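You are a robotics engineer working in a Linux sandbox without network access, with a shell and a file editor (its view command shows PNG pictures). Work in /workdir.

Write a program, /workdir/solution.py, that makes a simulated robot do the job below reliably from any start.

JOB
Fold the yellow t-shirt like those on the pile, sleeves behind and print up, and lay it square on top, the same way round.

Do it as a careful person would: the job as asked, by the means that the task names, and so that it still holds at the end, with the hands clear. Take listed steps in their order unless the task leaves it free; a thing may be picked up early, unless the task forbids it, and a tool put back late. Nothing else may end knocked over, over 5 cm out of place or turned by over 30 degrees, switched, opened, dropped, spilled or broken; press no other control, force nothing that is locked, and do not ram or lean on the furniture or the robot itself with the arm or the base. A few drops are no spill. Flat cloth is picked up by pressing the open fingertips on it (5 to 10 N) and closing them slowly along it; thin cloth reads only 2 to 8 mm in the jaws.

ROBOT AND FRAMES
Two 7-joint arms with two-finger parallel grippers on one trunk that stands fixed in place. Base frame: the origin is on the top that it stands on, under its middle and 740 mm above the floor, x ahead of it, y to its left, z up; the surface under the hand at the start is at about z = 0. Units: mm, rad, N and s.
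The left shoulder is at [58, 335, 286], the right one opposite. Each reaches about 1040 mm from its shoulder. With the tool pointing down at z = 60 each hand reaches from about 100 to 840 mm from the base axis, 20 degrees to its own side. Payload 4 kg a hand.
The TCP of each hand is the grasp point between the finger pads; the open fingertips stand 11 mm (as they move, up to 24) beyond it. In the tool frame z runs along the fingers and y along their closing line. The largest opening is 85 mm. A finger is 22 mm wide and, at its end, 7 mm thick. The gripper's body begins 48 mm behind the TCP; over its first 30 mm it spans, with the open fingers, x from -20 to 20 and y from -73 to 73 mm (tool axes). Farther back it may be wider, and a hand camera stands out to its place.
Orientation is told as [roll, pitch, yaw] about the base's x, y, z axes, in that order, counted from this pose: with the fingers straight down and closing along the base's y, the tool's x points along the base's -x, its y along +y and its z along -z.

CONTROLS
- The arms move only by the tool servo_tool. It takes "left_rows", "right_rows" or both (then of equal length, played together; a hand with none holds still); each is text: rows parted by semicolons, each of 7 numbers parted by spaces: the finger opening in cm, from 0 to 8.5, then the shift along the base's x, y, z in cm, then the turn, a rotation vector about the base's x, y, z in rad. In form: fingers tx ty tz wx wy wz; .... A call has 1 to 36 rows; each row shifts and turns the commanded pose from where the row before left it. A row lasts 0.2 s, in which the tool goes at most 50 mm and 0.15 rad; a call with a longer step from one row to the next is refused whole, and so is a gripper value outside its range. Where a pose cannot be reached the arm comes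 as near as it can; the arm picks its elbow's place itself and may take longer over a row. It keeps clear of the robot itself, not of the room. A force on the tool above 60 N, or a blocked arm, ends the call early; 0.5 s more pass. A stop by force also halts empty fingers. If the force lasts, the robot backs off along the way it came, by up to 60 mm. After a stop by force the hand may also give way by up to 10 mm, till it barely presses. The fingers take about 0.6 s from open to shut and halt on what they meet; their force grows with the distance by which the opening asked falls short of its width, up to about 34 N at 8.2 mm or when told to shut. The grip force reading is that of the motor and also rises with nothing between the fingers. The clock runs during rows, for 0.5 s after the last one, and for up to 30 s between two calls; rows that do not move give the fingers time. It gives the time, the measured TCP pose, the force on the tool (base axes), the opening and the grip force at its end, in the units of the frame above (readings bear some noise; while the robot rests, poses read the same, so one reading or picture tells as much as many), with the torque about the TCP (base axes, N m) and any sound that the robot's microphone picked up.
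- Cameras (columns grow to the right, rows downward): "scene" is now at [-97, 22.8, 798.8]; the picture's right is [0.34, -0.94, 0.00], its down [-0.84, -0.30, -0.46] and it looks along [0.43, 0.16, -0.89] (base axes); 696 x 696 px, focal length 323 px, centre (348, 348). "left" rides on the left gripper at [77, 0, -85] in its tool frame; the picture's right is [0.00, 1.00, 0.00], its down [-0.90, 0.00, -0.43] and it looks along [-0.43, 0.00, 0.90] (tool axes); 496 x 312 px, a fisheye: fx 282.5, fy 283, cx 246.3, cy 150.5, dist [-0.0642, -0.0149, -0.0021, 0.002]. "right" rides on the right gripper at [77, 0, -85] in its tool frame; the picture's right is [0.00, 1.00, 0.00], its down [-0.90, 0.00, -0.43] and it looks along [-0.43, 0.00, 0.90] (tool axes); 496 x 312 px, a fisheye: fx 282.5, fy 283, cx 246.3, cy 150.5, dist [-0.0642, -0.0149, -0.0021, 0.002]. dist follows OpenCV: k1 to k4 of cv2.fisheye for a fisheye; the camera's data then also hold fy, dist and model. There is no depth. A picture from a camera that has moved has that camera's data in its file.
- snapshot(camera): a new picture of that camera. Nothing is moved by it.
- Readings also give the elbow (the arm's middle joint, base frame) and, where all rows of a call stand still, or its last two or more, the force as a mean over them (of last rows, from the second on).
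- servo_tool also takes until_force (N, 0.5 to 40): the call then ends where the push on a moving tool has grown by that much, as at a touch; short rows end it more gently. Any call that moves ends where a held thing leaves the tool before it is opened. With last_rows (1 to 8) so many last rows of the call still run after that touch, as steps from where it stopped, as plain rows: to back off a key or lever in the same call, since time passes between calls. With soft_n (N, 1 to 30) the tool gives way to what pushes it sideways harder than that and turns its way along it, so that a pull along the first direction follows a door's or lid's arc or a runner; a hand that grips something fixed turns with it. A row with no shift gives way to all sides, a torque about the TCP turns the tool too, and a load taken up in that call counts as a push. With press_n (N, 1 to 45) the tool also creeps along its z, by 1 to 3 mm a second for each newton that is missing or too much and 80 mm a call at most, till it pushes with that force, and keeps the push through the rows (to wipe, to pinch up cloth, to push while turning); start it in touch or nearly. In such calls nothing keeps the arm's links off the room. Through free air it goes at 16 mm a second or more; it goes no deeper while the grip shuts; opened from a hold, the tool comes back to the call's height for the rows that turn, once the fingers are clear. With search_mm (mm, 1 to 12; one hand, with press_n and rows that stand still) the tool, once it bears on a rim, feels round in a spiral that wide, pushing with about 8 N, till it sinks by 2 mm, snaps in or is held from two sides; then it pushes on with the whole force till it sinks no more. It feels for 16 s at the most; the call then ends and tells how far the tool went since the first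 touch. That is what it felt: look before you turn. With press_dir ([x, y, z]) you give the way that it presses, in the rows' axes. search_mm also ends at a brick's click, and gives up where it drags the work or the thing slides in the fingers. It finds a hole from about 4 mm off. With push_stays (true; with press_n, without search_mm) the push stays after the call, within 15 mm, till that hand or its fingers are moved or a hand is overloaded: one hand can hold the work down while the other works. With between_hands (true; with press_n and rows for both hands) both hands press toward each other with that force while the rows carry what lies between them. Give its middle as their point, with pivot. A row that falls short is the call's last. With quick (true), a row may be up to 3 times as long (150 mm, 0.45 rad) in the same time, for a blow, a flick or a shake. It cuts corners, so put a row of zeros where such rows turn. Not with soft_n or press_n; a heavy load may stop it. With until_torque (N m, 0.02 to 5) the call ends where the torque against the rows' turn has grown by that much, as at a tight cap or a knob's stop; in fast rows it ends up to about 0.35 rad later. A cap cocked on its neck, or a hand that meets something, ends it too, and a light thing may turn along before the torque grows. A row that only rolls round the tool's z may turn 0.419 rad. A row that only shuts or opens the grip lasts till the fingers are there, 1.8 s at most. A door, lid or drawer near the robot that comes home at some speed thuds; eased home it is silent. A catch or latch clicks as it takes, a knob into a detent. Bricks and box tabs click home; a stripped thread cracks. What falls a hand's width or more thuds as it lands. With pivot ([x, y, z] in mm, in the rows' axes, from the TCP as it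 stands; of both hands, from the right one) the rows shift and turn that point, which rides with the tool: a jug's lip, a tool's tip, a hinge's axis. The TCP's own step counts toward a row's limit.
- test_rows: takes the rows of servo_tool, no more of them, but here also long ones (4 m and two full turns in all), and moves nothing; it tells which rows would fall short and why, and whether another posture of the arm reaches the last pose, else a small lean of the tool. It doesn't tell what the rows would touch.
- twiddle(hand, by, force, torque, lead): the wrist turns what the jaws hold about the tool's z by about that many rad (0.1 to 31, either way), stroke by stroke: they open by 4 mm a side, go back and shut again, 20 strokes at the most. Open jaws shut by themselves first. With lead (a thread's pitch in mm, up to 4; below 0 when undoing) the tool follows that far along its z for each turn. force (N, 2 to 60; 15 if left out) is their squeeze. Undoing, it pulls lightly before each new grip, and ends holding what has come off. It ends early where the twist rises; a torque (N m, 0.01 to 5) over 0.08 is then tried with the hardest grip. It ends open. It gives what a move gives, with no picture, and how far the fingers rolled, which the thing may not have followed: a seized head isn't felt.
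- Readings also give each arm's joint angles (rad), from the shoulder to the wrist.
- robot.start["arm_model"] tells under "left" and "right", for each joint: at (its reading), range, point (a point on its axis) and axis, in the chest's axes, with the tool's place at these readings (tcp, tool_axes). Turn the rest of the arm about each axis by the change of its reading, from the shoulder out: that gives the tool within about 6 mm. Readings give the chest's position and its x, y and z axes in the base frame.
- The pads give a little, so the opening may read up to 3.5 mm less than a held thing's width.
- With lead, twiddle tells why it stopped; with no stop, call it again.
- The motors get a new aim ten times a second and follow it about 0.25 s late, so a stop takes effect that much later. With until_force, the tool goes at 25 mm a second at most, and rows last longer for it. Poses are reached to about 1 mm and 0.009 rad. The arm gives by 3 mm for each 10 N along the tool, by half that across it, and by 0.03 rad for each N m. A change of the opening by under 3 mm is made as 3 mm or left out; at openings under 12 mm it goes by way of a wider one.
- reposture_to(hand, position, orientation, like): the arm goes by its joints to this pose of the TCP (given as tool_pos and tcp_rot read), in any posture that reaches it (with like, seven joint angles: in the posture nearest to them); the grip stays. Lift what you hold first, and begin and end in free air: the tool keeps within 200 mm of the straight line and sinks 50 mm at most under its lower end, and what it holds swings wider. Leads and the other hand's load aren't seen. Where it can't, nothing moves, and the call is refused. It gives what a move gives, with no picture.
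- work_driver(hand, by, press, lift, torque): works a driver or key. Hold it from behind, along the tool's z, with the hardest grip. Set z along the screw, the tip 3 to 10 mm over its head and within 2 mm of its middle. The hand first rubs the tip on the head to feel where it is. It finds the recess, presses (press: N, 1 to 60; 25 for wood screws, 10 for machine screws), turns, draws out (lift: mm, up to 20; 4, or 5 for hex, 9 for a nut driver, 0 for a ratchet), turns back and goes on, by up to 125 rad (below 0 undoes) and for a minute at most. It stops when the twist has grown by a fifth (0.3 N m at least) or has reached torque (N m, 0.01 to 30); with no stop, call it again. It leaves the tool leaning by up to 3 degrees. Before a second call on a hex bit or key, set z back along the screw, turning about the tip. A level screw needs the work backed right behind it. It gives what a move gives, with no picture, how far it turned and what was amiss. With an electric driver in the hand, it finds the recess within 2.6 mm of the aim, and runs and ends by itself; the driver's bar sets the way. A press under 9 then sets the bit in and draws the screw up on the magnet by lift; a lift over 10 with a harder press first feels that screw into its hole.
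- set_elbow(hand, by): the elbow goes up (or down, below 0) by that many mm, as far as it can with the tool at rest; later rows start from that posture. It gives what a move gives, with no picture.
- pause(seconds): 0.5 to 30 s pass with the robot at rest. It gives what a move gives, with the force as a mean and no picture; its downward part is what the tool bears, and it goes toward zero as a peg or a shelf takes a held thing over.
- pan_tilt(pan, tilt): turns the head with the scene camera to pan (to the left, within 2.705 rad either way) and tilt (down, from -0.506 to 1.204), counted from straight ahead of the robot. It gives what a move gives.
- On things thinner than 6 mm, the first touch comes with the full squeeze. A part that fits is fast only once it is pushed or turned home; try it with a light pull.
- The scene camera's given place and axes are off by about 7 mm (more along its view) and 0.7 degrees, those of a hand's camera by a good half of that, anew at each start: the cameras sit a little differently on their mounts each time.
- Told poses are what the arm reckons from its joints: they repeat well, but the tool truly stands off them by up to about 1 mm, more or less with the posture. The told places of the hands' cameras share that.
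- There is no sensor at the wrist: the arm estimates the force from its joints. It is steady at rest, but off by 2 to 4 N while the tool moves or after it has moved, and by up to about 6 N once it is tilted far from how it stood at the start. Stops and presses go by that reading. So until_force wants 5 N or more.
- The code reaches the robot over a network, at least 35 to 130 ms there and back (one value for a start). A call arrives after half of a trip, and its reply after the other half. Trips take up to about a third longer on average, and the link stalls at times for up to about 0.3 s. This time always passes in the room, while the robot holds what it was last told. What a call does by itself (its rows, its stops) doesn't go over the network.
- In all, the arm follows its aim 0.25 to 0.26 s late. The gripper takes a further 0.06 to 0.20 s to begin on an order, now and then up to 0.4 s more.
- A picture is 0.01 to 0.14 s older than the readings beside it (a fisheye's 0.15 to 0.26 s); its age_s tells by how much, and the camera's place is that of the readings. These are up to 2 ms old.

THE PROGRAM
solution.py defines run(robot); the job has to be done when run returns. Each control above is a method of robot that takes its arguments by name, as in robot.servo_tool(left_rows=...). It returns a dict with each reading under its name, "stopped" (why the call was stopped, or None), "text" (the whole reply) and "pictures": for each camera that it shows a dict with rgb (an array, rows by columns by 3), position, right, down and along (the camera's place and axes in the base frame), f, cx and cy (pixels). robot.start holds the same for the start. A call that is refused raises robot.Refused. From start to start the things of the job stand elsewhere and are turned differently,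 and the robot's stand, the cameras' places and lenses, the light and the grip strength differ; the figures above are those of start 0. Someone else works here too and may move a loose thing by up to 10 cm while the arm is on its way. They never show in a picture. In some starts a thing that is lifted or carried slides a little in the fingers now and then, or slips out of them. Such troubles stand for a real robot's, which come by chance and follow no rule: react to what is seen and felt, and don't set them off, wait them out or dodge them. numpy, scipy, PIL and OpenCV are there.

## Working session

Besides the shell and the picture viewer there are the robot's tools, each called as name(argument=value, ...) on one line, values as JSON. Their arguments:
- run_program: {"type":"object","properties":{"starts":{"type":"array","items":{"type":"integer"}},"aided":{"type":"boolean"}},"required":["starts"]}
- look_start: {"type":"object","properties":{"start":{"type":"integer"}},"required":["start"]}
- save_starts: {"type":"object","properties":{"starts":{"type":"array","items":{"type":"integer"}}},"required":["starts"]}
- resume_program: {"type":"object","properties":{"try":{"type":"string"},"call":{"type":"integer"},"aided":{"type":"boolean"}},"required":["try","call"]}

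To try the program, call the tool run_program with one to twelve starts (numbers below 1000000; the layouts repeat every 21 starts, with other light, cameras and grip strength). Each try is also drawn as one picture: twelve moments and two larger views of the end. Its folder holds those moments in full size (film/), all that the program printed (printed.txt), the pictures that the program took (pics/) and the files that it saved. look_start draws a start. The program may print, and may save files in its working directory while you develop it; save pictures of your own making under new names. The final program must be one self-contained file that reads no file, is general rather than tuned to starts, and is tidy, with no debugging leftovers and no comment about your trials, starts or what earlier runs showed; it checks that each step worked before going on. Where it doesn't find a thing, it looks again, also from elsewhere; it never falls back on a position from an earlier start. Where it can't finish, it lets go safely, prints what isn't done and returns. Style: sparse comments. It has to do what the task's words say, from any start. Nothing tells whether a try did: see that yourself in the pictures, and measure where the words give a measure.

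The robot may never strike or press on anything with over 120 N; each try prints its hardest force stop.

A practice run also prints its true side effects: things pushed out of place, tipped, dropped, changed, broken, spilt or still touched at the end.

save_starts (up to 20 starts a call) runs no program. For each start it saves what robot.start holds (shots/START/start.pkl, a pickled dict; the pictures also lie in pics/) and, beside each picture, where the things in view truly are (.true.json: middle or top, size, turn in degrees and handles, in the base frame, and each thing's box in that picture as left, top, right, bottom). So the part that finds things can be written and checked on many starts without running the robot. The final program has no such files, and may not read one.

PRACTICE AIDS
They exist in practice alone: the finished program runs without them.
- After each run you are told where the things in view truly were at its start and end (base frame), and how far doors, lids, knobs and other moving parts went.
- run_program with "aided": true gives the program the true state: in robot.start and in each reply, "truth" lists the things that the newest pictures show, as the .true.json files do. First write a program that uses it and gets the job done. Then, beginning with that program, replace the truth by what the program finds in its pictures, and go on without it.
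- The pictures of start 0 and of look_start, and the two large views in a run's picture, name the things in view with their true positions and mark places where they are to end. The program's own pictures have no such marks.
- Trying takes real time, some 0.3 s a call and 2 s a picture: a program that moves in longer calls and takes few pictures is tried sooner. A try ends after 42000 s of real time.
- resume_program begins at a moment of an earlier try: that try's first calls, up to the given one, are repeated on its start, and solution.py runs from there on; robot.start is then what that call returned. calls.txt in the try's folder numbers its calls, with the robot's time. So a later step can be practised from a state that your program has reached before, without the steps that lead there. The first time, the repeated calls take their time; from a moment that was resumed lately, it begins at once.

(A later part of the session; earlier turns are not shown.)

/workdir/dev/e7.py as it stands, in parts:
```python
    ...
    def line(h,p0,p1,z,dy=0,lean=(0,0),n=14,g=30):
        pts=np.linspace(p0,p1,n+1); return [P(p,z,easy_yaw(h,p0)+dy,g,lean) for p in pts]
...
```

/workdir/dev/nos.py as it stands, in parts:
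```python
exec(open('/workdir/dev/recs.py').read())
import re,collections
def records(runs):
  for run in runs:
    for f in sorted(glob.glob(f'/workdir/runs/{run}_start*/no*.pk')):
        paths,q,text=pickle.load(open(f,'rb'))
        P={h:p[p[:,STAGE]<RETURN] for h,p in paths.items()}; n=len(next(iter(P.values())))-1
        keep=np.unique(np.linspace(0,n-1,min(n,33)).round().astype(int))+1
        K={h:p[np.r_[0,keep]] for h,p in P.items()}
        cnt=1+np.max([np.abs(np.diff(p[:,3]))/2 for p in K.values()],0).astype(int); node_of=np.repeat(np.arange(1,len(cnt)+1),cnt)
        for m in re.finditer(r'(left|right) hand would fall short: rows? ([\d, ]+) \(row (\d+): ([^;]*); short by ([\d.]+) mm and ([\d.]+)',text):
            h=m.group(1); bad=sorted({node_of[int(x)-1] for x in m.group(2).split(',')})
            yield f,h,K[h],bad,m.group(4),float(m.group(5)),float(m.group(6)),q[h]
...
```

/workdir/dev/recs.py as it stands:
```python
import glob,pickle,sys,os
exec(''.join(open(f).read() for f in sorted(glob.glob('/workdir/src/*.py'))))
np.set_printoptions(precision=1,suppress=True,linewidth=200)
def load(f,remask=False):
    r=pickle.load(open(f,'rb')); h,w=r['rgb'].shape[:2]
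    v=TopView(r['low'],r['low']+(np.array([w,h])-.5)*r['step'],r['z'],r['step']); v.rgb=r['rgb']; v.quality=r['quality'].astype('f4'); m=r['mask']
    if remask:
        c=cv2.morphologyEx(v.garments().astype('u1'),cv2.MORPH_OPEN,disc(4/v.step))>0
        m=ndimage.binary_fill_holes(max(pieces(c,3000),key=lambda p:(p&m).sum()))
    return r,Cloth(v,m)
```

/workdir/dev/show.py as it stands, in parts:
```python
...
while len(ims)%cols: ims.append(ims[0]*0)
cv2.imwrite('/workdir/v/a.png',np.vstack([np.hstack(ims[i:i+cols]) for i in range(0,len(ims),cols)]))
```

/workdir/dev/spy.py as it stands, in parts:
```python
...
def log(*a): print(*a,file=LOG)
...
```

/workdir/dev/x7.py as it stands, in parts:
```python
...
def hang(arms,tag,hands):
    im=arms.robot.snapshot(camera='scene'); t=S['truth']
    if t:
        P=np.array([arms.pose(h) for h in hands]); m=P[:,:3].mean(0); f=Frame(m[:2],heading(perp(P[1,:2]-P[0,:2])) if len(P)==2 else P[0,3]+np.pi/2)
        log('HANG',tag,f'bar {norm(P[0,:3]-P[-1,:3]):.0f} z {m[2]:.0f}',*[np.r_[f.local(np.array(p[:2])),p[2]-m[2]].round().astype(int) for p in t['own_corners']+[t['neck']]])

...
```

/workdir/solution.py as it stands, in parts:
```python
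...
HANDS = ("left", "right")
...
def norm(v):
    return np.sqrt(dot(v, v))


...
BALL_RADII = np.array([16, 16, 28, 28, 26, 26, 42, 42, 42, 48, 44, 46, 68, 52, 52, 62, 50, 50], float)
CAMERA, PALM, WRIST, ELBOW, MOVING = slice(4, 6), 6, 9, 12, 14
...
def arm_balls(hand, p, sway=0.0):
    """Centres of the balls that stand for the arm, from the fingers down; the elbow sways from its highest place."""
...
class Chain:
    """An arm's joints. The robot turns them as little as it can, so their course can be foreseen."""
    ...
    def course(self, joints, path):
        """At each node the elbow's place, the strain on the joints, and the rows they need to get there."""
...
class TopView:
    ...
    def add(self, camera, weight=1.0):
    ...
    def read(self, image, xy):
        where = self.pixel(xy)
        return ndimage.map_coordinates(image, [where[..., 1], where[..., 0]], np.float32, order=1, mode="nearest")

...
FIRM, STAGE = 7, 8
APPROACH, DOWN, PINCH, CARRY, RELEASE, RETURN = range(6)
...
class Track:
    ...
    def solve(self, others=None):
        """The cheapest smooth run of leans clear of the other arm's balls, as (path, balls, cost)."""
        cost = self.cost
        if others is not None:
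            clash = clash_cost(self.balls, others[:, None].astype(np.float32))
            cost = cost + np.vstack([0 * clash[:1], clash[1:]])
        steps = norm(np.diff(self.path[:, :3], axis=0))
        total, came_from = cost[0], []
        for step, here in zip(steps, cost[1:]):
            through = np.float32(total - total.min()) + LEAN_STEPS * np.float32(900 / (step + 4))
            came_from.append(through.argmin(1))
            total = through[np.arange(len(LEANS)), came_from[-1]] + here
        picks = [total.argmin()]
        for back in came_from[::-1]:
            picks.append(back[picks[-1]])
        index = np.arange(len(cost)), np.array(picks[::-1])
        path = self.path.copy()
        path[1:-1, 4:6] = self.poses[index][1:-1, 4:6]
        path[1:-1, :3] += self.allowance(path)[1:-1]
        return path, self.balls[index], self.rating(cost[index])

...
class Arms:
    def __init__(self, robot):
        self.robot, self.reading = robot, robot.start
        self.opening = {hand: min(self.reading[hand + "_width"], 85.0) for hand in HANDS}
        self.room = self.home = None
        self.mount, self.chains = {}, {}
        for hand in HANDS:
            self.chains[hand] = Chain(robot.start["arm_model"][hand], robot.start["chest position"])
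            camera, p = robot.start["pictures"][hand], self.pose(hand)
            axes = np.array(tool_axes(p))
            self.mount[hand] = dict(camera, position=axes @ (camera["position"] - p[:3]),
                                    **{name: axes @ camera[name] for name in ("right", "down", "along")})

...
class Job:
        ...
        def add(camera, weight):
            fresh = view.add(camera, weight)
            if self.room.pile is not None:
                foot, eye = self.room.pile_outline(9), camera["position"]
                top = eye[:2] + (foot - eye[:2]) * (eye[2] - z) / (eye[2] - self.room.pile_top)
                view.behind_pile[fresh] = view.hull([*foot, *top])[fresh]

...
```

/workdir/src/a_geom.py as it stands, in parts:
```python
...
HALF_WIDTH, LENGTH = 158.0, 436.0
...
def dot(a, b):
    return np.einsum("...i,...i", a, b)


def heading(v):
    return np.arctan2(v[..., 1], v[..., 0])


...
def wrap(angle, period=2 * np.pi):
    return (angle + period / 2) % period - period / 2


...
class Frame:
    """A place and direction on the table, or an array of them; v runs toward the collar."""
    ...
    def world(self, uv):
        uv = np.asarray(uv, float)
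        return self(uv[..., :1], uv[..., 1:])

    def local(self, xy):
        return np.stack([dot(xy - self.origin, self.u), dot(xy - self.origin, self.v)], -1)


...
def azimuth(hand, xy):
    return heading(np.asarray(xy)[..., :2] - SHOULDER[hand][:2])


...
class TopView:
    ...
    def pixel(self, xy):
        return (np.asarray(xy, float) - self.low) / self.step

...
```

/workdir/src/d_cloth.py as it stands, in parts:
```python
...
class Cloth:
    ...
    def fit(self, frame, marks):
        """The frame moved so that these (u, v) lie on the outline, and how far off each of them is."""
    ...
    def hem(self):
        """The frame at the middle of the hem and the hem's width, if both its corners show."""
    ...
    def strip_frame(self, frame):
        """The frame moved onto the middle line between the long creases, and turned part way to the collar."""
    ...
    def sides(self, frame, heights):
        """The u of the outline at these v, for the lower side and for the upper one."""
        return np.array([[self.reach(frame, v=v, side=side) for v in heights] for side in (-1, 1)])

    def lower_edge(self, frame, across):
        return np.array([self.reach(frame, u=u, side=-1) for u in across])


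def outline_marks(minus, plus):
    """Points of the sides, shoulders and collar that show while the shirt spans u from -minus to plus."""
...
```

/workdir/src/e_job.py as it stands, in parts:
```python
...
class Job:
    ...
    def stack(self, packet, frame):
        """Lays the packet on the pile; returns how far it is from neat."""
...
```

```bash
cd /workdir && cat > /tmp/t2.py <<'EOF'
exec(open('/workdir/dev/recs.py').read())
import re,collections
s=pickle.load(open('/workdir/shots/0/start.pkl','rb')); CH={h:Chain(s['arm_model'][h],s['chest position']) for h in HANDS}; seen=set(); out=[]
for run in ('022','023','024','025'):
    for f in sorted(glob.glob(f'/workdir/runs/{run}_start*/no*.pk')):
        paths,q,text=pickle.load(open(f,'rb'))
        if 'other arm' not in text: continue
        P={h:p[p[:,STAGE]<RETURN] for h,p in paths.items()}; n=len(next(iter(P.values())))-1
        keep=np.unique(np.linspace(0,n-1,min(n,33)).round().astype(int))+1
        K={h:p[np.r_[0,keep]] for h,p in P.items()}
        cnt=1+np.max([np.abs(np.diff(p[:,3]))/2 for p in K.values()],0).astype(int); node_of=np.repeat(np.arange(1,len(cnt)+1),cnt)
        ms=[(int(m.group(2)),m.group(1),m.group(3),float(m.group(4))) for m in re.finditer(r'(left|right) hand would fall short: rows? [\d, ]+ \(row (\d+): ([^;]*); short by ([\d.]+) mm',text)]
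        r,h,why,mm=min(ms); i=node_of[r-1]
        if 'other arm' not in why or len(K)<2: continue
        B={}
        for k,p in K.items(): e=CH[k].course(q[k],p)[0]; B[k]=arm_balls(k,p,e-arm_balls(k,p)[:,ELBOW])
        def g(a,b): d=norm(a[:,None]-b[None])-BALL_RADII[:,None]-BALL_RADII[None]; return round(d.min()),tuple(int(x) for x in np.unravel_index(d.argmin(),d.shape))
        key=(f.split('/')[3],*np.round(K[h][i,:3]/30))
        if key in seen: continue
        seen.add(key); L,Rr=B['left'],B['right']
        print(f.split('/')[3][9:],h[0],len(ms),f'{mm:.0f} st{K[h][i,8]:.0f} step {norm(K[h][i,:3]-K[h][i-1,:3]):.0f}','at',*g(L[i],Rr[i]),'prev',g(L[i-1],Rr[i-1])[0],'mixed',*g(L[i],Rr[i-1]),*g(L[i-1],Rr[i]))
EOF
python3 /tmp/t2.py | shuf -n 45 --random-source=solution.py | sort
```

```text
215 l 2 11 st3 step 40 at 24 (3, 14) prev 22 mixed 28 (3, 14) 14 (3, 13)
215 l 2 45 st0 step 90 at 18 (6, 15) prev 21 mixed 18 (6, 15) 21 (3, 16)
215 l 2 46 st3 step 83 at 24 (3, 14) prev 13 mixed -6 (9, 10) 22 (1, 14)
215 r 1 22 st1 step 82 at 25 (9, 14) prev 18 mixed 51 (9, 14) -29 (9, 13)
216 l 1 58 st0 step 93 at 21 (10, 13) prev 19 mixed -31 (11, 10) 77 (9, 13)
216 l 1 59 st0 step 93 at 17 (9, 10) prev 33 mixed -31 (8, 9) 31 (8, 9)
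218 l 1 21 st1 step 81 at 0 (10, 9) prev 41 mixed 6 (11, 9) 17 (8, 10)
224 l 2 24 st3 step 86 at 20 (10, 13) prev 66 mixed 19 (11, 9) 43 (10, 13)
229 l 1 14 st0 step 86 at 16 (9, 13) prev 18 mixed 21 (5, 6) 21 (4, 6)
231 l 2 25 st3 step 69 at 18 (15, 1) prev 29 mixed 29 (15, 1) -15 (6, 4)
231 l 2 26 st3 step 48 at 13 (15, 2) prev 21 mixed 21 (15, 0) 13 (15, 2)
231 l 2 38 st3 step 49 at 12 (15, 2) prev 20 mixed 20 (15, 0) 12 (15, 2)
231 r 1 29 st3 step 81 at 18 (15, 1) prev 20 mixed 52 (15, 1) -35 (6, 4)
231 r 1 45 st3 step 49 at 12 (15, 2) prev 21 mixed 21 (15, 0) 12 (15, 2)
231 r 1 6 st3 step 81 at 20 (15, 0) prev 35 mixed 59 (15, 0) -35 (5, 6)
231 r 2 21 st3 step 84 at 16 (6, 5) prev 19 mixed 83 (14, 5) -42 (6, 4)
231 r 2 48 st3 step 49 at 17 (15, 2) prev 17 mixed 15 (14, 2) 17 (15, 2)
234 l 1 31 st3 step 79 at 19 (9, 13) prev 23 mixed 36 (5, 3) 17 (9, 13)
234 l 1 35 st3 step 54 at 10 (9, 11) prev 22 mixed -26 (4, 6) 29 (9, 12)
236 l 1 21 st4 step 80 at 19 (6, 15) prev 21 mixed 19 (6, 15) 21 (2, 17)
236 l 1 42 st3 step 170 at 15 (2, 14) prev 24 mixed -4 (2, 14) 24 (2, 16)
237 l 1 56 st3 step 71 at 40 (1, 15) prev 25 mixed 40 (1, 15) 25 (3, 15)
237 l 1 62 st3 step 70 at 20 (3, 15) prev 15 mixed 20 (3, 15) 15 (3, 15)
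243 r 1 38 st3 step 49 at 15 (15, 3) prev 27 mixed 37 (15, 3) 15 (15, 3)
245 r 1 14 st3 step 68 at 12 (14, 3) prev 21 mixed 19 (14, 3) -39 (6, 4)
245 r 1 17 st3 step 49 at 12 (15, 3) prev 14 mixed 16 (14, 3) 12 (15, 3)
```

```bash
cd /workdir && cat > dev/masks.py <<'EOF'
# masks.py scale cols pkls -> v/a.png with mask outline
import sys,pickle,cv2,numpy as np
sc=float(sys.argv[1]);cols=int(sys.argv[2]);ims=[]
for f in sys.argv[3:]:
    r=pickle.load(open(f,'rb'));im=np.zeros((560,560,3),'u1');a=r['rgb'][:,:,::-1];im[:a.shape[0],:a.shape[1]]=a
    cv2.drawContours(im,cv2.findContours(r['mask'].astype('u1'),0,1)[0],-1,(0,0,255),1)
    px=lambda p:tuple(int(v) for v in np.round((np.array(p[:2])-r['low'])/r['step']))
    for h,at,out,end in r['marks']: cv2.line(im,px(at),px(at+out*38),(0,255,0) if h=='left' else (255,0,255),2); cv2.circle(im,px(end),3,(0,255,0) if h=='left' else (255,0,255),1)
    im=np.ascontiguousarray(im.transpose(1,0,2)[::-1,::-1])[60:500,60:500]
    im=cv2.resize(im,None,fx=sc,fy=sc,interpolation=cv2.INTER_AREA if sc<1 else cv2.INTER_CUBIC)
    cv2.putText(im,f.split('start')[1][:-4].replace('_shirt',''),(3,14),0,.5,(255,255,255),1);ims.append(im)
while len(ims)%cols: ims.append(ims[0]*0)
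cv2.imwrite('/workdir/v/a.png',np.vstack([np.hstack(ims[i:i+cols]) for i in range(0,len(ims),cols)]))
EOF
R=runs/025_start; python3 dev/masks.py 1 4 ${R}231/0{7,8}_shirt.pkl ${R}236/0{7,8}_shirt.pkl ${R}234/08_shirt.pkl ${R}241/21_shirt.pkl ${R}250/09_shirt.pkl ${R}241/10_shirt.pkl; grep -A14 '== half_folds' ${R}231/log.txt | cut -c1-220 | head -12;  grep -B8 -A3 'STOPPED' ${R}243/log.txt | cut -c1-260; grep -B3 -A2 'STOPPED' ${R}245/log.txt | cut -c1-300
```

```text
== half_folds call 226
PLAN call 227 cpu 0.4 r [112.6 182.2] -> [ 300.8 -153.8] maxlean 0.29 l [221.4 241.1] -> [406.9 -90.2] maxlean 0.51 costs 3.0 [3]
  [228] t=341.2 (2199) 16q l:[211 260  96] y1.0 q7 -0.4 l[-0.4 -0.2] el47 w44.5 F3 r:[101 203  94] y-1.0 q7 -1.4 l[0.1 0.1] el68 w43.9 F4 
  [229] t=342.4 (2209) 2 l:[204 257  13] y1.0 q7 -0.3 l[-0.4 -0.3] el71 w44.5 F3 r:[110 205  11] y-1.0 q7 -1.7 l[0.3 0.1] el47 w43.9 F2 
  [230] t=345.6 (2279) 10p l:[213 238   7] y1.1 q7 -0.3 l[-0.4 -0.3] el76 w2.0 F9 r:[118 191   4] y-0.9 q7 -1.7 l[0.3 0.1] el43 w2.3 F11 
  [231] t=351.4 (2431) 19 l:[400 -95  18] y1.4 q7 -1.3 l[-0.4 -0. ] el49 w2.0 F2 r:[ 310 -154    9] y-0.1 q7 -0.3 l[0.  0.1] el53 w2.0 F1 
  [232] t=353.0 (2470) 5 l:[ 417 -125  109] y1.4 q7 -1.4 l[-0.3 -0. ] el38 w23.9 F1 r:[ 325 -182  109] y0.0 q7 -0.2 l[0.1 0.1] el50 w23.9 F3 
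  [233] t=357.3 (2473) 17q l:[358 580 201] y-0.0 q7 0.1 l[ 0. -0.] el12 w85.1 F3 r:[ 442 -406  200] y-0.0 q7 -0.1 l[0. 0.] el30 w84.8 F1 
  [235] t=361.2 (2477) 10q l:[323 -42 285] y0.0 q7 -0.2 l[ 0.1 -0.2] el59 w85.1 F2 
  [237] t=364.3 (2481) 10q l:[357 584 199] y-0.0 q7 0.1 l[-0. -0.] el11 w85.1 F3 
SHIRT 08_shirt call 237 t=364.3 centre [320.  -51.8] area 38 up False [[368, -103, 14], [343, -121, 9], [280, -103, 21], [341, -58, 10]] [376, -145, 2] 49.0
  [239] t=367.1 (2484) 4q l:[264 515 256] y0.0 q7 -0.0 l[0. 0.] el9 w85.1 F2 
  [158] t=311.6 (2399) 5q r:[ 433 -445  200] y-0.0 q7 -0.1 l[0. 0.] el28 w84.8 F2 
SHIRT 08_shirt call 158 t=311.6 centre [340.9 -73.3] area 108 up False [[272, 129, 14], [391, 145, 6], [537, -161, -22], [340, -209, 19]] [325, -291, 2] 35.0
  fit [252.7 127.5] -79.6 miss -4..3
== side_folds call 158
PLAN call 159 cpu 0.3 l [382.  140.1] -> [267.1 119.1] maxlean 0.18 r [ 499.1 -137.4] -> [ 293.4 -175.1] maxlean 0.12 costs 1.0 [1]
  [160] t=315.1 (2402) 8q l:[401 144  91] y-0.9 q7 0.5 l[ 0. -0.] el86 w39.6 F2 r:[ 518 -136   90] y1.3 q7 0.9 l[-0. -0.] el130 w39.6 F1 
  [161] t=316.1 (2408) 2 l:[401 148   8] y-0.9 q7 0.3 l[-0.   0.1] el81 w39.6 F2 r:[ 519 -133    8] y1.3 q7 0.8 l[-0. -0.] el128 w39.6 F1 
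  [162] t=318.7 (2471) 10p l:[384 143   3] y-0.9 q7 0.3 l[-0.   0.1] el77 w2.3 F11 r:[ 504 -136    2] y1.3 q7 0.8 l[0. 0.] el126 w6.4 F11 
  [163] t=319.9 (2500) 12 l:[361 141  35] y-0.8 q7 0.2 l[-0.   0.1] el78 w2.3 F1 r:[ 461 -145   58] y1.3 q7 0.8 l[-0. -0.] el128 w0.0 F0 STOPPED stopped in row 4 (right hand): the held thing left the tool; the commanded pose is now the measured one
!! carry_out Setback stopped in row 4 (right hand): the held thing left the tool; the commanded pose is now the measured one
  [164] t=322.3 (2547) 8q r:[ 432 -446  200] y-0.0 q7 -0.1 l[-0. -0.] el27 w85.2 F1 
  [165] t=325.7 (2615) 10q l:[360 139 419] y-0.8 q7 0.6 l[-0.   0.1] el41 w2.3 F2 
  [196] t=451.7 (3624) 4q l:[376 400 117] y-0.0 q7 -0.1 l[-0.  0.] el22 w45.1 F3 
  [197] t=452.6 (3633) 2 l:[374 398  63] y0.0 q7 -0.1 l[-0.  0.] el24 w45.1 F2 
  [198] t=454.7 (3706) 5p l:[375 399  47] y0.0 q7 -0.1 l[0. 0.] el23 w45.6 F13 
  [199] t=455.9 (3741) 2 l:[373 399 112] y-0.0 q7 -0.1 l[-0. -0.] el23 w44.7 F3 STOPPED stopped in row 2 (left hand): the held thing left the tool; the commanded pose is now the measured one
  [200] t=457.2 (3742) 4q l:[352 317 117] y-0.0 q7 -0.1 l[ 0. -0.] el28 w44.7 F1 
  [201] t=458.2 (3753) 2 l:[351 318  62] y0.0 q7 -0.2 l[-0.  0.] el32 w44.7 F2 
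```

View /workdir/v/a.png

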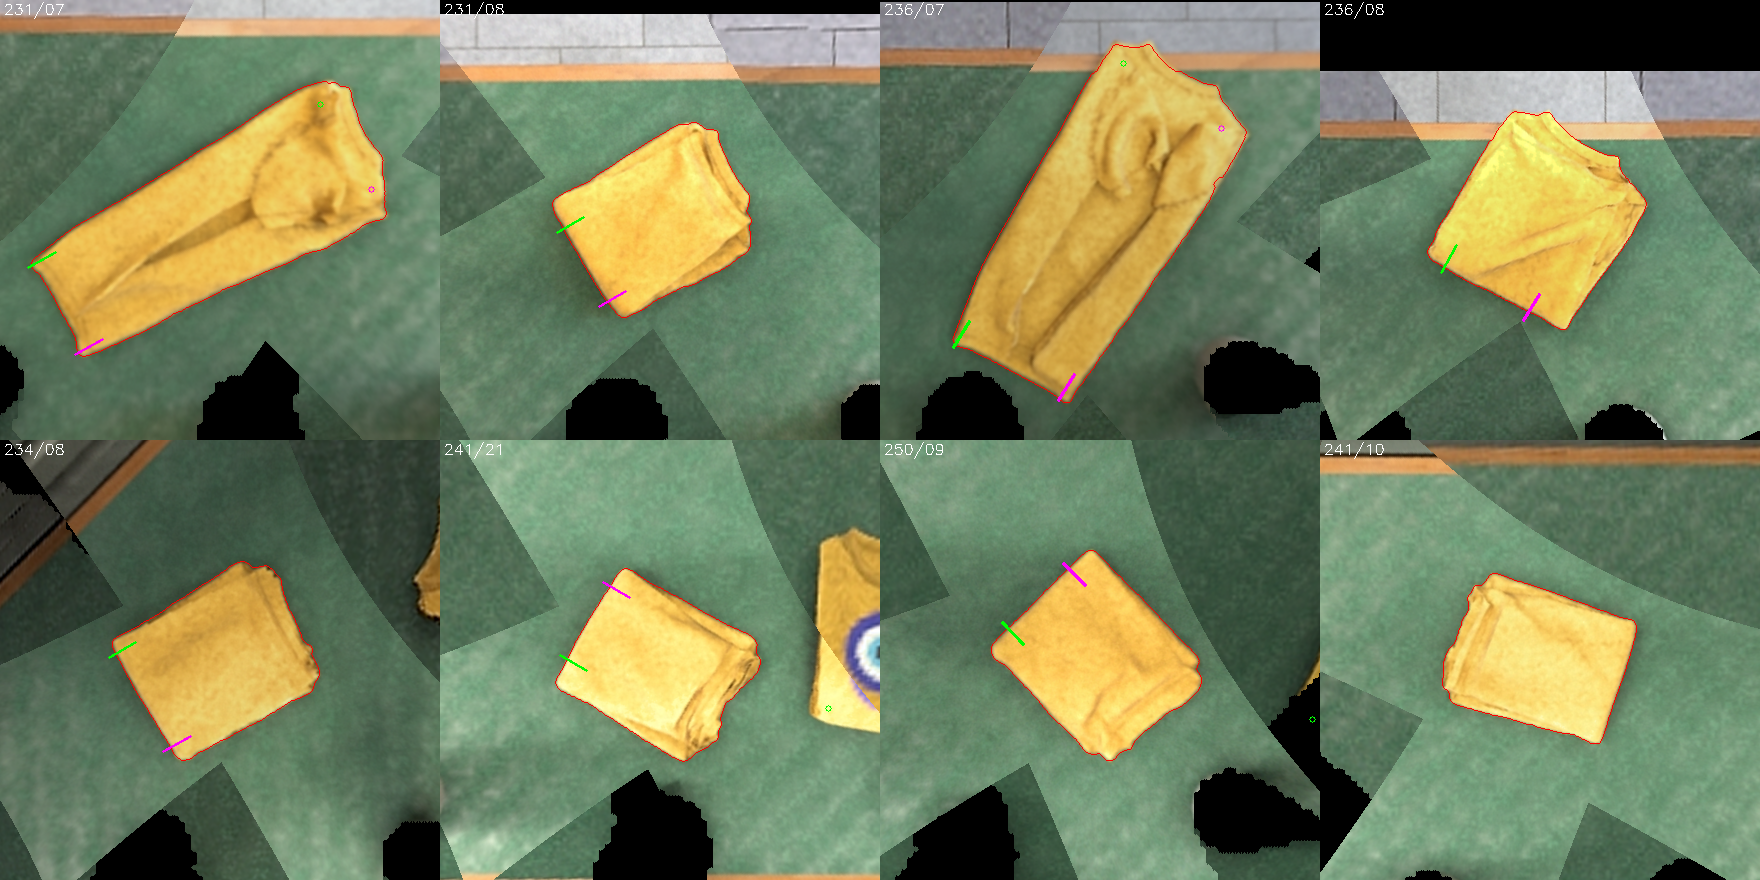

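```bash
cd /workdir && cat > dev/strips.py <<'EOF'
exec(open('/workdir/dev/recs.py').read())
import re
for run in sys.argv[1:]:
  for d in sorted(glob.glob(f'/workdir/runs/{run}_*')):
    L=open(d+'/log.txt').read().split('\n'); n=0
    for i,l in enumerate(L):
        if l.startswith('== fold'): n=0
        if l.startswith('  fit'): x=[float(a) for a in re.findall(r'-?[\d.]+',l.split('miss')[0])]; fr=Frame(x[:2],np.radians(x[2]))
        if l.startswith('== side_folds'): n+=1
        if l.startswith('SHIRT'):
            f=l.split()[1]
            if n==2:
              n=9
              try:
                r,c=load(f'{d}/{f}.pkl'); g=c.strip_frame(fr); s=c.sides(g,np.arange(40,390,40)); res=next((m for m in L[i:] if m.startswith(('== RESULT','!!'))),'')
                print(d[14:],f[:2],(s[1]-s[0]).round().astype(int),'neck',g.local(np.array(r['truth']['neck'][:2])).round() if r['truth'] else '',res.split('box')[-1].split('own')[0][:70])
              except Setback: pass
        if 'a side did not' in l:
            r,c=load(f'{d}/{f}.pkl'); print(d[14:],f[:2],'crease',c.sides(fr,np.arange(40,390,40))[0].round())
EOF
python3 dev/strips.py 025
```

```text
025_start231 07 [151 156 156 161 167 172 175 187 188] neck [  6. 425.]  [[-109, 82], [92, 94], [71, -102], [-85, -113]] 
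025_start231 16 [146 146 146 157 158 161 160 160 162] neck [ -3. 419.] !! fold Setback the sides did not fold to the pile's width
025_start232 16 [126 148 160 170 180 183 184 190 191] neck [ 18. 425.] !! fold Setback the hands cannot get at the shirt
025_start234 07 [162 165 164 166 170 170 174 177 183] neck [  4. 423.]  [[-121, 69], [71, 86], [85, -112], [-79, -127]] 
025_start236 07 [173 183 190 193 196 200 204 203 206] neck [  0. 431.]  [[-108, 89], [115, 84], [86, -115], [-91, -112]] 
025_start237 09 [151 153 153 155 155 155 157 150 151] neck [  6. 425.] !! fold Setback the sides did not fold to the pile's width
025_start239 07 [148 155 162 166 169 170 170 173 177] neck [ -2. 416.]  [[45, 105], [73, -100], [-82, -108], [-83, 79]] 
025_start239 18 crease [-53. -57. -62. -67. -74. -77. -80. -83. -86.]
025_start241 09 [149 153 155 155 155 158 162 165 168] neck [  0. 423.] !! step Setback the hands cannot get at the shirt
025_start241 20 [154 157 165 167 170 170 170 172 176] neck [  3. 423.]  [[79, 87], [81, -109], [-68, -125], [-106, 80]] 
025_start245 08 [165 165 166 164 167 168 167 168 169] neck [  6. 422.]  [[76, 77], [73, -118], [-74, -123], [-102, 77]] 
025_start247 09 [169 171 175 177 178 177 179 178 184] neck [ 12. 419.]  [[-105, 58], [89, 73], [77, -124], [-78, -126]] 
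025_start250 08 [166 169 172 173 173 176 180 181 183] neck [ -0. 425.]  [[87, 84], [81, -113], [-81, -109], [-104, 81]] 
```

```bash
cd /workdir && python3 - <<'EOF'
import glob,re,numpy as np
np.set_printoptions(precision=1,suppress=True,linewidth=200)
Z=[]
for d in sorted(glob.glob('runs/02[015]_*')):
    H=[]
    for l in open(d+'/log.txt'):
        if l.startswith('HANG'):
            if 'shut' in l: H=[]
            H.append((float(l.split()[3]),np.array([[int(x) for x in m.split()] for m in re.findall(r'\[(.*?)\]',l)])))
        if l.startswith('== RESULT') and H and H[0][0]>20 and 'box' in l:
            s=-np.sign(H[0][1][4,1]); own=np.array(eval(l.split('own')[1].split('neck')[0])); neck=eval(l.split('neck')[1].split('top')[0])
            z=np.r_[H[0][0],s*(H[0][1][:4,0]-H[0][1][4,0]),own[:,0]-neck[0],own[:2,1]-neck[1]]; Z.append(z); print(d[5:],z); H=[]
print(np.mean(Z,0),np.std(Z,0))
EOF
```

```text
020_start169 [127.   4.   2. -17.  16.  47. -49. -25.  12. -29. -42.]
020_start170 [130.   9. -57.  58.  18.  42. -78.  65.  22.  16.  12.]
020_start171 [123.  -7. -23.  -1. -14.  30. -69.   1. -14. -35. -16.]
020_start173 [ 122.   32.    7.   79.  -23.   25. -110.    1.  -61.  -39.  -46.]
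020_start175 [127.   0. -37.  14. -23. 111. -94. -20. -14.   5. -14.]
020_start177 [136.  53.  -9.  37.  19.  95. -59.  37.  17.  -5.  -4.]
020_start177 [112.   9.  13.  24.  37.  46.  -5.  46.  44. -30. -13.]
020_start180 [132.  12.  -2. -28.  60.  42. -60. -39.  63. -28.  -9.]
020_start184 [137.  25.   0.  70. -16.  68. -21.  67. -19.  -5.  20.]
020_start184 [128.  13.  12.  77.  -1.  68. -47.  61.  10. -35. -37.]
020_start188 [133.  29. -16.  24.  53. 114. -45.  24.  80. -24. -25.]
021_start189 [128.  15. -16. -41. -45.  62. -54. -41. -50. -25. -21.]
021_start193 [122.  -4. -15.  68.  18.   6. -91.  41. -13. -30. -20.]
021_start197 [120.  -3. -38.   2.  34.  58. -63.   9.  33.  19.  -8.]
021_start199 [ 98.  23. -28.  71.  21.  44. -16.  86.  33. -47. -46.]
021_start202 [118.  26.   3.  12.  32.  40. -40.  -1.  27. -38. -17.]
021_start203 [133.  -5. -38.  -7. -15.  24. -53. -18. -18. -18. -20.]
021_start205 [132. -17. -37.  23. -15.  11. -48.  48.   5. -15. -13.]
021_start206 [131.  -5. -49. -48. -15.  32. -77. -45. -16.  -7. -29.]
021_start208 [109.   8. -65.  -4.  36.  55. -48.   6.  45. -36. -50.]
025_start231 [ 86. -13.  16.  64. -12.  61. -11.  55.  16. -54. -57.]
025_start234 [127.  14. -48. -32.  50.  55. -56. -41.  65. -31. -18.]
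025_start236 [116.  23. -35.  27.  80.  28. -64.  14.  75. -42. -58.]
025_start241 [101.  63. -14.  34.  -5.  60. -61.  26.  -7. -23. -26.]
025_start245 [135.  38.  -3.  66.  55.  67. -63.  52.  41. -23.  -9.]
025_start247 [129.  58. -15.  49. -12.  42. -40.  48. -11. -30. -12.]
025_start250 [ 87.  22. -32. -11.  61.  51. -96. -26.  51. -21. -39.]
[121.4  15.6 -19.4  22.6  14.6  51.3 -56.2  16.   15.4 -23.3 -22.9] [13.9 20.4 22.  37.9 31.8 25.5 25.  38.  35.6 17.4 18.9]
```

```bash
cd /workdir && cat > dev/grips.py <<'EOF'
exec(open('/workdir/dev/recs.py').read())
import re
def hands(l):
    o={}
    for m in re.finditer(r' ([lr]):\[(.*?)\] y(\S+) q7 \S+ l\[(.*?)\] el\S+ w(\S+)',l):
        h={'l':'left','r':'right'}[m.group(1)]; p=np.array(m.group(2).split(),float); o[h]=(p,float(m.group(3))+azimuth(h,p),np.array(m.group(4).split(),float),float(m.group(5)))
    return o
Z=[]
for run in sys.argv[1:]:
  for d in sorted(glob.glob(f'/workdir/runs/{run}_*')):
    L=open(d+'/log.txt').read().split('\n'); on=False
    for i,l in enumerate(L):
        if l.startswith('SHIRT'): f=l.split()[1]
        if l.startswith('  [') and ' t=' in l: last=l
        if l.startswith('HANG shut'): A=hands(last); on=True
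        elif l.startswith('HANG'): B=hands(last)
        if l.startswith('== RESULT') and on and len(A)==2 and 'box' in l:
            on=False; r=pickle.load(open(f'{d}/{f}.pkl','rb')); e=pickle.load(open(f'{d}/{l.split()[2]}.pkl','rb')); out=[]
            for P,t in ((A,r['truth']),(B,e['truth'])):
                c=np.array(t['corners'])[:,:2]; n=np.array(t['neck'][:2]); c=c[np.argsort(-norm(c-n))[:2]]; F=Frame(c.mean(0),heading(n-c.mean(0)))
                out.append({h:(F.local(p[:2]),wrap(y-F.angle-np.pi/2,np.pi),np.array([dot(le,F.u),dot(le,F.v)]),w,p[2]) for h,(p,y,le,w) in P.items()})
            q=e['pile']; ang=np.degrees(wrap(F.angle-np.radians(q['yaw']+90)))
            print(d[14:],f'angle {ang:.1f}')
            for h in sorted(HANDS,key=lambda h:out[1][h][0][0]): print('   ',h[0],*[f'| at {o[h][0].round()} z {o[h][4]:.0f} skew {o[h][1]:.2f} lean {o[h][2]} w {o[h][3]}' for o in out])
EOF
python3 dev/grips.py 025
```

```text
025_start231 angle -3.8
    l | at [39. 19.] z 9 skew 0.01 lean [-0.3  0.2] w 7.2 | at [-40.   9.] z 54 skew 0.08 lean [0.1 0. ] w 6.5
    r | at [-47.  17.] z 12 skew -0.36 lean [0.3 0.3] w 5.6 | at [48.  2.] z 58 skew -0.28 lean [-0.5 -0. ] w 4.9
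025_start234 angle -9.3
    l | at [65. 25.] z 7 skew 0.01 lean [-0.1  0.1] w 7.3 | at [-59.  32.] z 63 skew 0.12 lean [-0.7 -0.5] w 5.3
    r | at [-62.  19.] z 9 skew 0.03 lean [0.2 0.1] w 7.6 | at [68. 16.] z 58 skew 0.12 lean [-0.2  0.4] w 7.3
025_start236 angle 0.7
    l | at [58. 18.] z 11 skew -0.06 lean [-0.5  0.1] w 7.2 | at [-52.  15.] z 55 skew 0.02 lean [0.2 0. ] w 6.5
    r | at [-59.  14.] z 8 skew -0.07 lean [-0.2  0.1] w 6.1 | at [64. 15.] z 55 skew 0.05 lean [-0.1 -0. ] w 4.0
025_start241 angle -7.1
    r | at [46. 18.] z 11 skew -0.40 lean [-0.5 -0.1] w 6.3 | at [-45.  33.] z 56 skew -0.17 lean [-0.  -0.5] w 5.6
    l | at [-55.  20.] z 7 skew -0.06 lean [-0.   0.1] w 7.7 | at [52. 17.] z 57 skew 0.14 lean [-0.4  0.1] w 5.9
025_start245 angle -2.4
    l | at [54. 19.] z 12 skew 0.00 lean [-0.5  0.1] w 7.1 | at [-54.  24.] z 54 skew 0.05 lean [ 0.1 -0. ] w 7.6
    r | at [-80.  14.] z 11 skew -0.00 lean [-0.4  0.1] w 7.1 | at [82. 23.] z 56 skew 0.04 lean [-0.1  0. ] w 4.0
025_start247 angle -2.7
    r | at [63. 28.] z 8 skew -0.09 lean [0.  0.1] w 7.6 | at [-61.  39.] z 57 skew 0.06 lean [-0.  -0.8] w 5.2
    l | at [-65.  21.] z 7 skew -0.35 lean [0.4 0.2] w 7.6 | at [67. 31.] z 58 skew -0.27 lean [-0.4 -0.4] w 6.7
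025_start250 angle 1.1
    r | at [47. 17.] z 9 skew -0.02 lean [-0.3  0.1] w 7.5 | at [-49.  15.] z 55 skew 0.03 lean [ 0.2 -0.1] w 3.2
    l | at [-41.  17.] z 8 skew 0.00 lean [0.3 0.1] w 6.7 | at [41. 16.] z 59 skew 0.00 lean [-0.4 -0. ] w 5.2
```

```bash
cd /workdir && cat > dev/ends.py <<'EOF'
exec(open('/workdir/dev/recs.py').read())
ims=[]; sc=float(sys.argv[1])
for f in sys.argv[3:]:
    r,c=load(f); v=c.view; pile=Frame(*r['frame']); t=r['truth']; q=r['pile']
    U,V=np.meshgrid(np.arange(-140,140,1/sc),np.arange(185,-115,-1/sc)); P=v.pixel(pile.world(np.stack([U,V],-1))).astype('f4')
    im=cv2.remap(r['rgb'][...,::-1].copy(),P[...,0],P[...,1],cv2.INTER_CUBIC); px=lambda p:((pile.local(np.array(p,float)[...,:2])-(-140,185))*(sc,-sc)).round().astype('i4')
    cv2.polylines(im,[px(c.rim)],True,(0,0,255),1)
    if t and q:
        F=Frame(q['centre'][:2],np.radians(q['yaw']+90)); cv2.polylines(im,[px(F.world([(-94.5,-114.5),(94.5,-114.5),(94.5,114.5),(-94.5,114.5)]))],True,(255,255,255),1)
        for k,p in enumerate(t['own_corners']+[t['neck']]+t['corners']): cv2.circle(im,tuple(px(p).tolist()),3,([(0,0,255)]*2+[(255,255,0)]*2+[(255,255,255)]+[(0,0,0)]*4)[k],-1)
    cv2.putText(im,f.split('start')[1][:-8],(3,14),0,.5,(255,255,255),1); ims.append(im)
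cols=int(sys.argv[2])
while len(ims)%cols: ims.append(ims[0]*0)
cv2.imwrite('/workdir/v/a.png',np.vstack([np.hstack(ims[i:i+cols]) for i in range(0,len(ims),cols)]))
EOF
R=runs/025_start; python3 dev/ends.py 1.4 4 ${R}231/09_end.pkl ${R}234/09_end.pkl ${R}236/10_end.pkl ${R}239/09_end.pkl ${R}241/23_end.pkl ${R}245/11_end.pkl ${R}247/12_end.pkl ${R}250/11_end.pkl; grep -B7 'RESULT' ${R}231/log.txt | cut -c1-150; python3 -c "
import pickle;r=pickle.load(open('runs/025_start250/11_end.pkl','rb'));print(r['truth'],r['pile'])"
```

```text
  [256] t=403.6 (3170) 5 l:[373 510 141] y1.2 q7 -0.6 l[ 0.  -0.1] el102 w23.6 F3 r:[389 420 145] y0.2 q7 0.2 l[-0.   0.5] el55 w23.6 F4 
  [257] t=407.4 (3175) 12q l:[358 582 201] y0.0 q7 0.2 l[-0.  0.] el66 w85.1 F2 r:[ 443 -405  201] y-0.0 q7 0.0 l[-0. -0.] el3 w85.1 F1 
  [258] repos left q3 0.71 -> 0.02 
  [260] t=414.2 (3181) 12q r:[260 374 266] y-0.6 q7 -0.8 l[0.1 0.5] el47 w85.1 F0 
  [262] t=416.7 (3184) 4q r:[321 396 264] y-0.6 q7 -0.7 l[0.2 0.5] el40 w85.1 F3 
  [264] t=418.9 (3186) 6q r:[257 485 266] y-0.6 q7 -0.8 l[0.2 0.7] el38 w85.1 F4 
  [266] t=423.6 (3190) 15q r:[ 443 -406  199] y-0.0 q7 0.0 l[-0.  0.] el4 w85.1 F2 
== RESULT 09_end fault 1.79 [-8.8  5.8] -3.7 box [[-109, 82], [92, 94], [71, -102], [-85, -113]] own [[39, 58], [-33, 55], [33, 39], [-6, 58]] neck [-
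{'name': 'yellow souvenir t-shirt', 'centre': [230.0, -516.0, 54.0], 'corners': [[357.0, -479.0, 62.0], [179.0, -396.0, 59.0], [108.0, -545.0, 49.0], [270.0, -649.0, 41.0]], 'top_z': 74.0, 'own_corners': [[331.0, -506.0, 49.0], [247.0, -625.0, 44.0], [275.0, -560.0, 52.0], [274.0, -474.0, 54.0]], 'lies_open': 0.29, 'neck': [327.0, -560.0, 43.0]} {'name': 'folded yellow t-shirt', 'centre': [242.0, -519.0, 31.0], 'size': [189.0, 229.0, 21.0], 'yaw': -117.0, 'tilt': 0, 'foot_top_z': [21.0, 42.0]}
```

View /workdir/v/a.png

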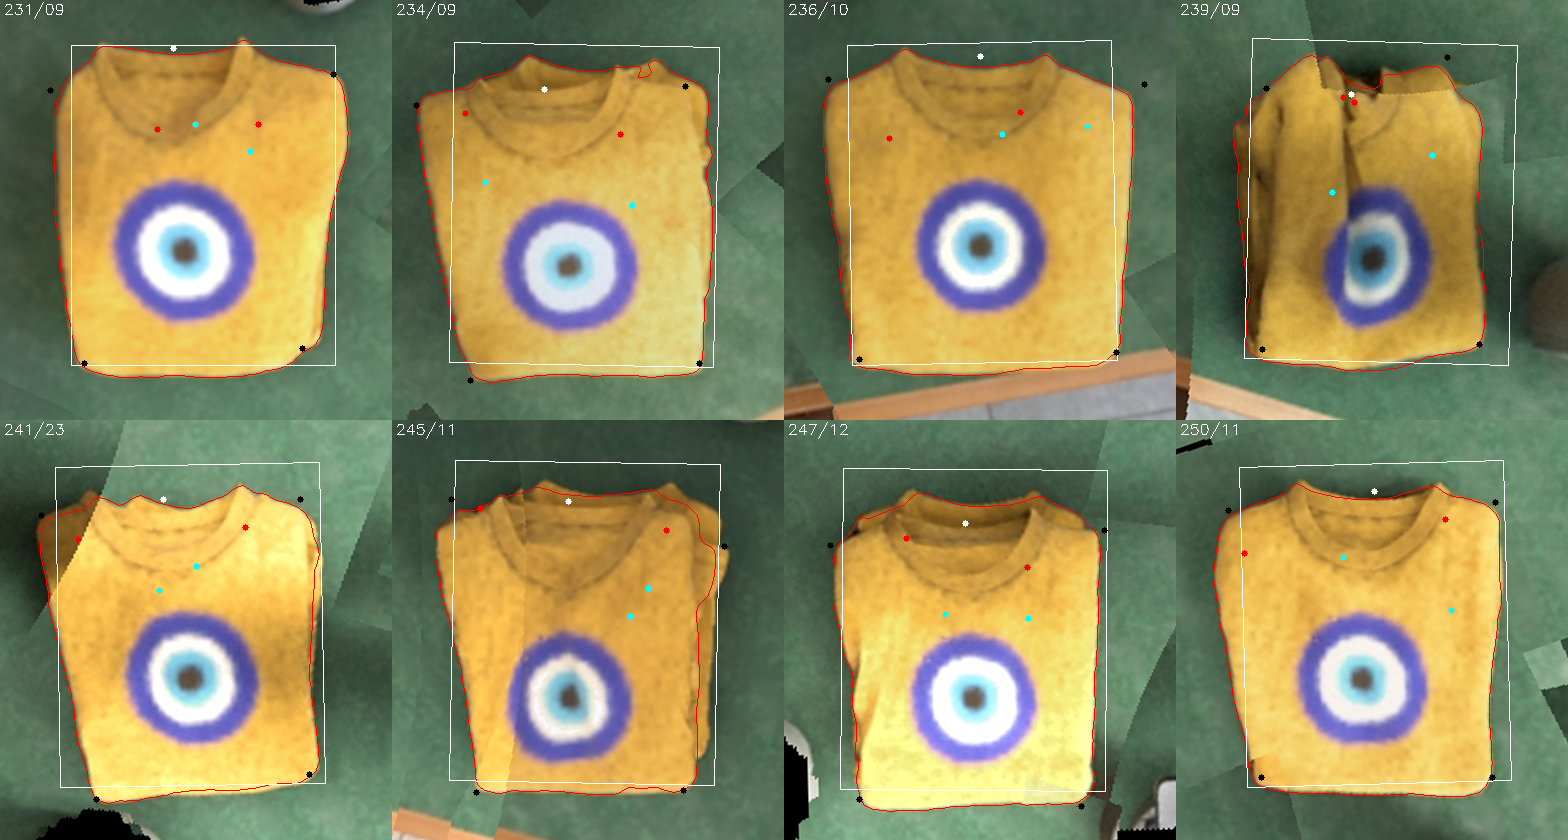

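```bash
cd /workdir && cat > dev/flats.py <<'EOF'
exec(open('/workdir/dev/recs.py').read())
import re
ims=[]
for run in sys.argv[1:]:
  for d in sorted(glob.glob(f'/workdir/runs/{run}_*')):
    L=open(d+'/log.txt').read().split('\n')
    for i,l in enumerate(L):
        if l.startswith('SHIRT'): f=l.split()[1]
        if l.startswith('== can'):
            r,c=load(f'{d}/{f}.pkl'); h=c.hem()
            if not h: continue
            g,m=c.fit(h[0],outline_marks(HALF_WIDTH,HALF_WIDTH)); s=c.sides(g,[25,120,220,305]); v=c.view
            res=next((x for x in L[i+1:] if x.startswith(('== RESULT','!!','== hem'))),'')
            print(d[14:].replace('_start',' '),f[:2],f'miss {m.min():.0f} {m.max():.0f} hemw {h[1]:.0f} ang {np.degrees(wrap(h[0].angle-g.angle)):.0f}',*s.round().astype(int).tolist(),c.lower_edge(g,(-120,0,120)).round(),res[3:][:30].replace('RESULT',''))
EOF
python3 dev/flats.py 025
```

```text
025 231 05 miss -5 8 hemw 319 ang 2 [-167, -154, -159, -183] [152, 152, 158, 234] [ -5.  -7. -10.]  09_end fault 1.79 [-8.8
025 231 14 miss -6 10 hemw 306 ang 1 [-152, -153, -160, -221] [157, 157, 151, 185] [-7. -2. -2.] fold Setback the sides did not
025 232 13 miss -6 6 hemw 309 ang -1 [-164, -162, -162, -230] [157, 161, 162, 190] [-4.  1.  1.] hem call 236 
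025 232 14 miss -8 9 hemw 303 ang -0 [-154, -158, -160, -179] [153, 159, 158, 201] [ 9. 11.  7.] fold Setback the hands cannot 
025 234 05 miss -6 2 hemw 310 ang 1 [-160, -162, -164, -213] [166, 159, 162, 200] [ -7.  -9. -10.]  09_end fault 1.36 [-13.
025 235 07 miss -4 9 hemw 317 ang 2 [-164, -161, -159, -187] [155, 156, 155, 178] [-3. -0.  2.] hem call 282 
025 235 08 miss -5 4 hemw 304 ang 1 [-160, -164, -164, -198] [162, 163, 161, 181] [-7. -4. -6.] hem call 323 
025 235 09 miss -5 2 hemw 313 ang -1 [-158, -161, -162, -196] [161, 162, 164, 242] [-8. -6. -2.] hem call 357 
025 235 10 miss -6 5 hemw 312 ang -1 [-161, -161, -164, -243] [158, 162, 162, 236] [-8. -3. -3.] hem call 393 
025 235 11 miss -9 2 hemw 321 ang -1 [-164, -164, -164, -217] [161, 163, 165, 214] [-8. -8. -4.] hem call 428 
025 235 12 miss -5 4 hemw 315 ang -1 [-158, -163, -163, -206] [161, 162, 164, 191] [-8.  3.  2.] hem call 462 
025 235 13 miss -6 4 hemw 317 ang -2 [-158, -164, -163, -213] [159, 161, 162, 212] [-6. -6. -2.] hem call 496 
025 235 14 miss -8 4 hemw 321 ang -1 [-163, -165, -166, -213] [160, 162, 164, 216] [-7. -7. -7.] hem call 531 
025 235 15 miss -10 14 hemw 318 ang -1 [-159, -162, -165, -212] [167, 166, 165, 212] [-2. -1.  3.] hem call 568 
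025 235 16 miss -8 4 hemw 319 ang 1 [-165, -166, -165, -210] [160, 163, 164, 221] [-6. -6. -5.] hem call 604 
025 235 17 miss -7 4 hemw 316 ang 1 [-161, -164, -165, -212] [161, 162, 162, 215] [-5. -8. -6.] hem call 639 
025 235 18 miss -8 3 hemw 317 ang 0 [-161, -164, -163, -210] [161, 160, 163, 217] [-4. -6. -3.] hem call 673 
025 236 05 miss -8 13 hemw 315 ang 1 [-168, -164, -158, -171] [162, 164, 166, 240] [-11. -11. -13.]  09_end fault 1.22 [1.2 
025 237 07 miss -3 2 hemw 304 ang -0 [-158, -159, -161, -234] [158, 158, 159, 240] [-4. -3. -7.] fold Setback the sides did not
025 239 05 miss -5 3 hemw 304 ang -2 [-158, -162, -164, -189] [157, 160, 162, 206] [-5. -2. -3.]  09_end fault 2.48 [3.4 
025 239 17 miss -3 6 hemw 287 ang -1 [-152, -158, -158, -184] [149, 156, 156, 198] [-11.  -9.  -9.] fold Setback a side did not fo
025 241 07 miss -5 8 hemw 315 ang 2 [-158, -160, -165, -199] [157, 158, 164, 200] [2. 1. 2.] step Setback the hands cannot 
025 241 16 miss -6 8 hemw 307 ang -0 [-153, -159, -161, -200] [156, 162, 155, 189] [ 2. -0.  5.] hem call 447 
025 241 17 miss -4 7 hemw 313 ang -0 [-152, -162, -162, -199] [160, 159, 161, 201] [ 1.  1. -3.] hem call 483 
025 241 18 miss -7 5 hemw 315 ang -0 [-157, -159, -161, -184] [160, 159, 158, 208] [3. 4. 1.]  22_end fault 0.86 [-4.3
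025 243 07 miss -4 3 hemw 314 ang 1 [-160, -159, -163, -207] [158, 157, 160, 217] [ -4.  -7. -10.] carry_out Setback stopped in r
025 245 06 miss -7 7 hemw 282 ang -2 [-157, -161, -162, -194] [160, 159, 163, 240] [-11. -14.  -7.]  10_end fault 0.91 [-15.
025 247 07 miss -4 5 hemw 322 ang 0 [-158, -160, -163, -187] [159, 160, 160, 240] [-7. -6. -7.]  11_end fault 0.97 [ -5.
025 250 06 miss -4 3 hemw 309 ang 0 [-157, -160, -161, -210] [159, 158, 159, 204] [ -4. -11.  -8.]  10_end fault 1.02 [-5.6
```

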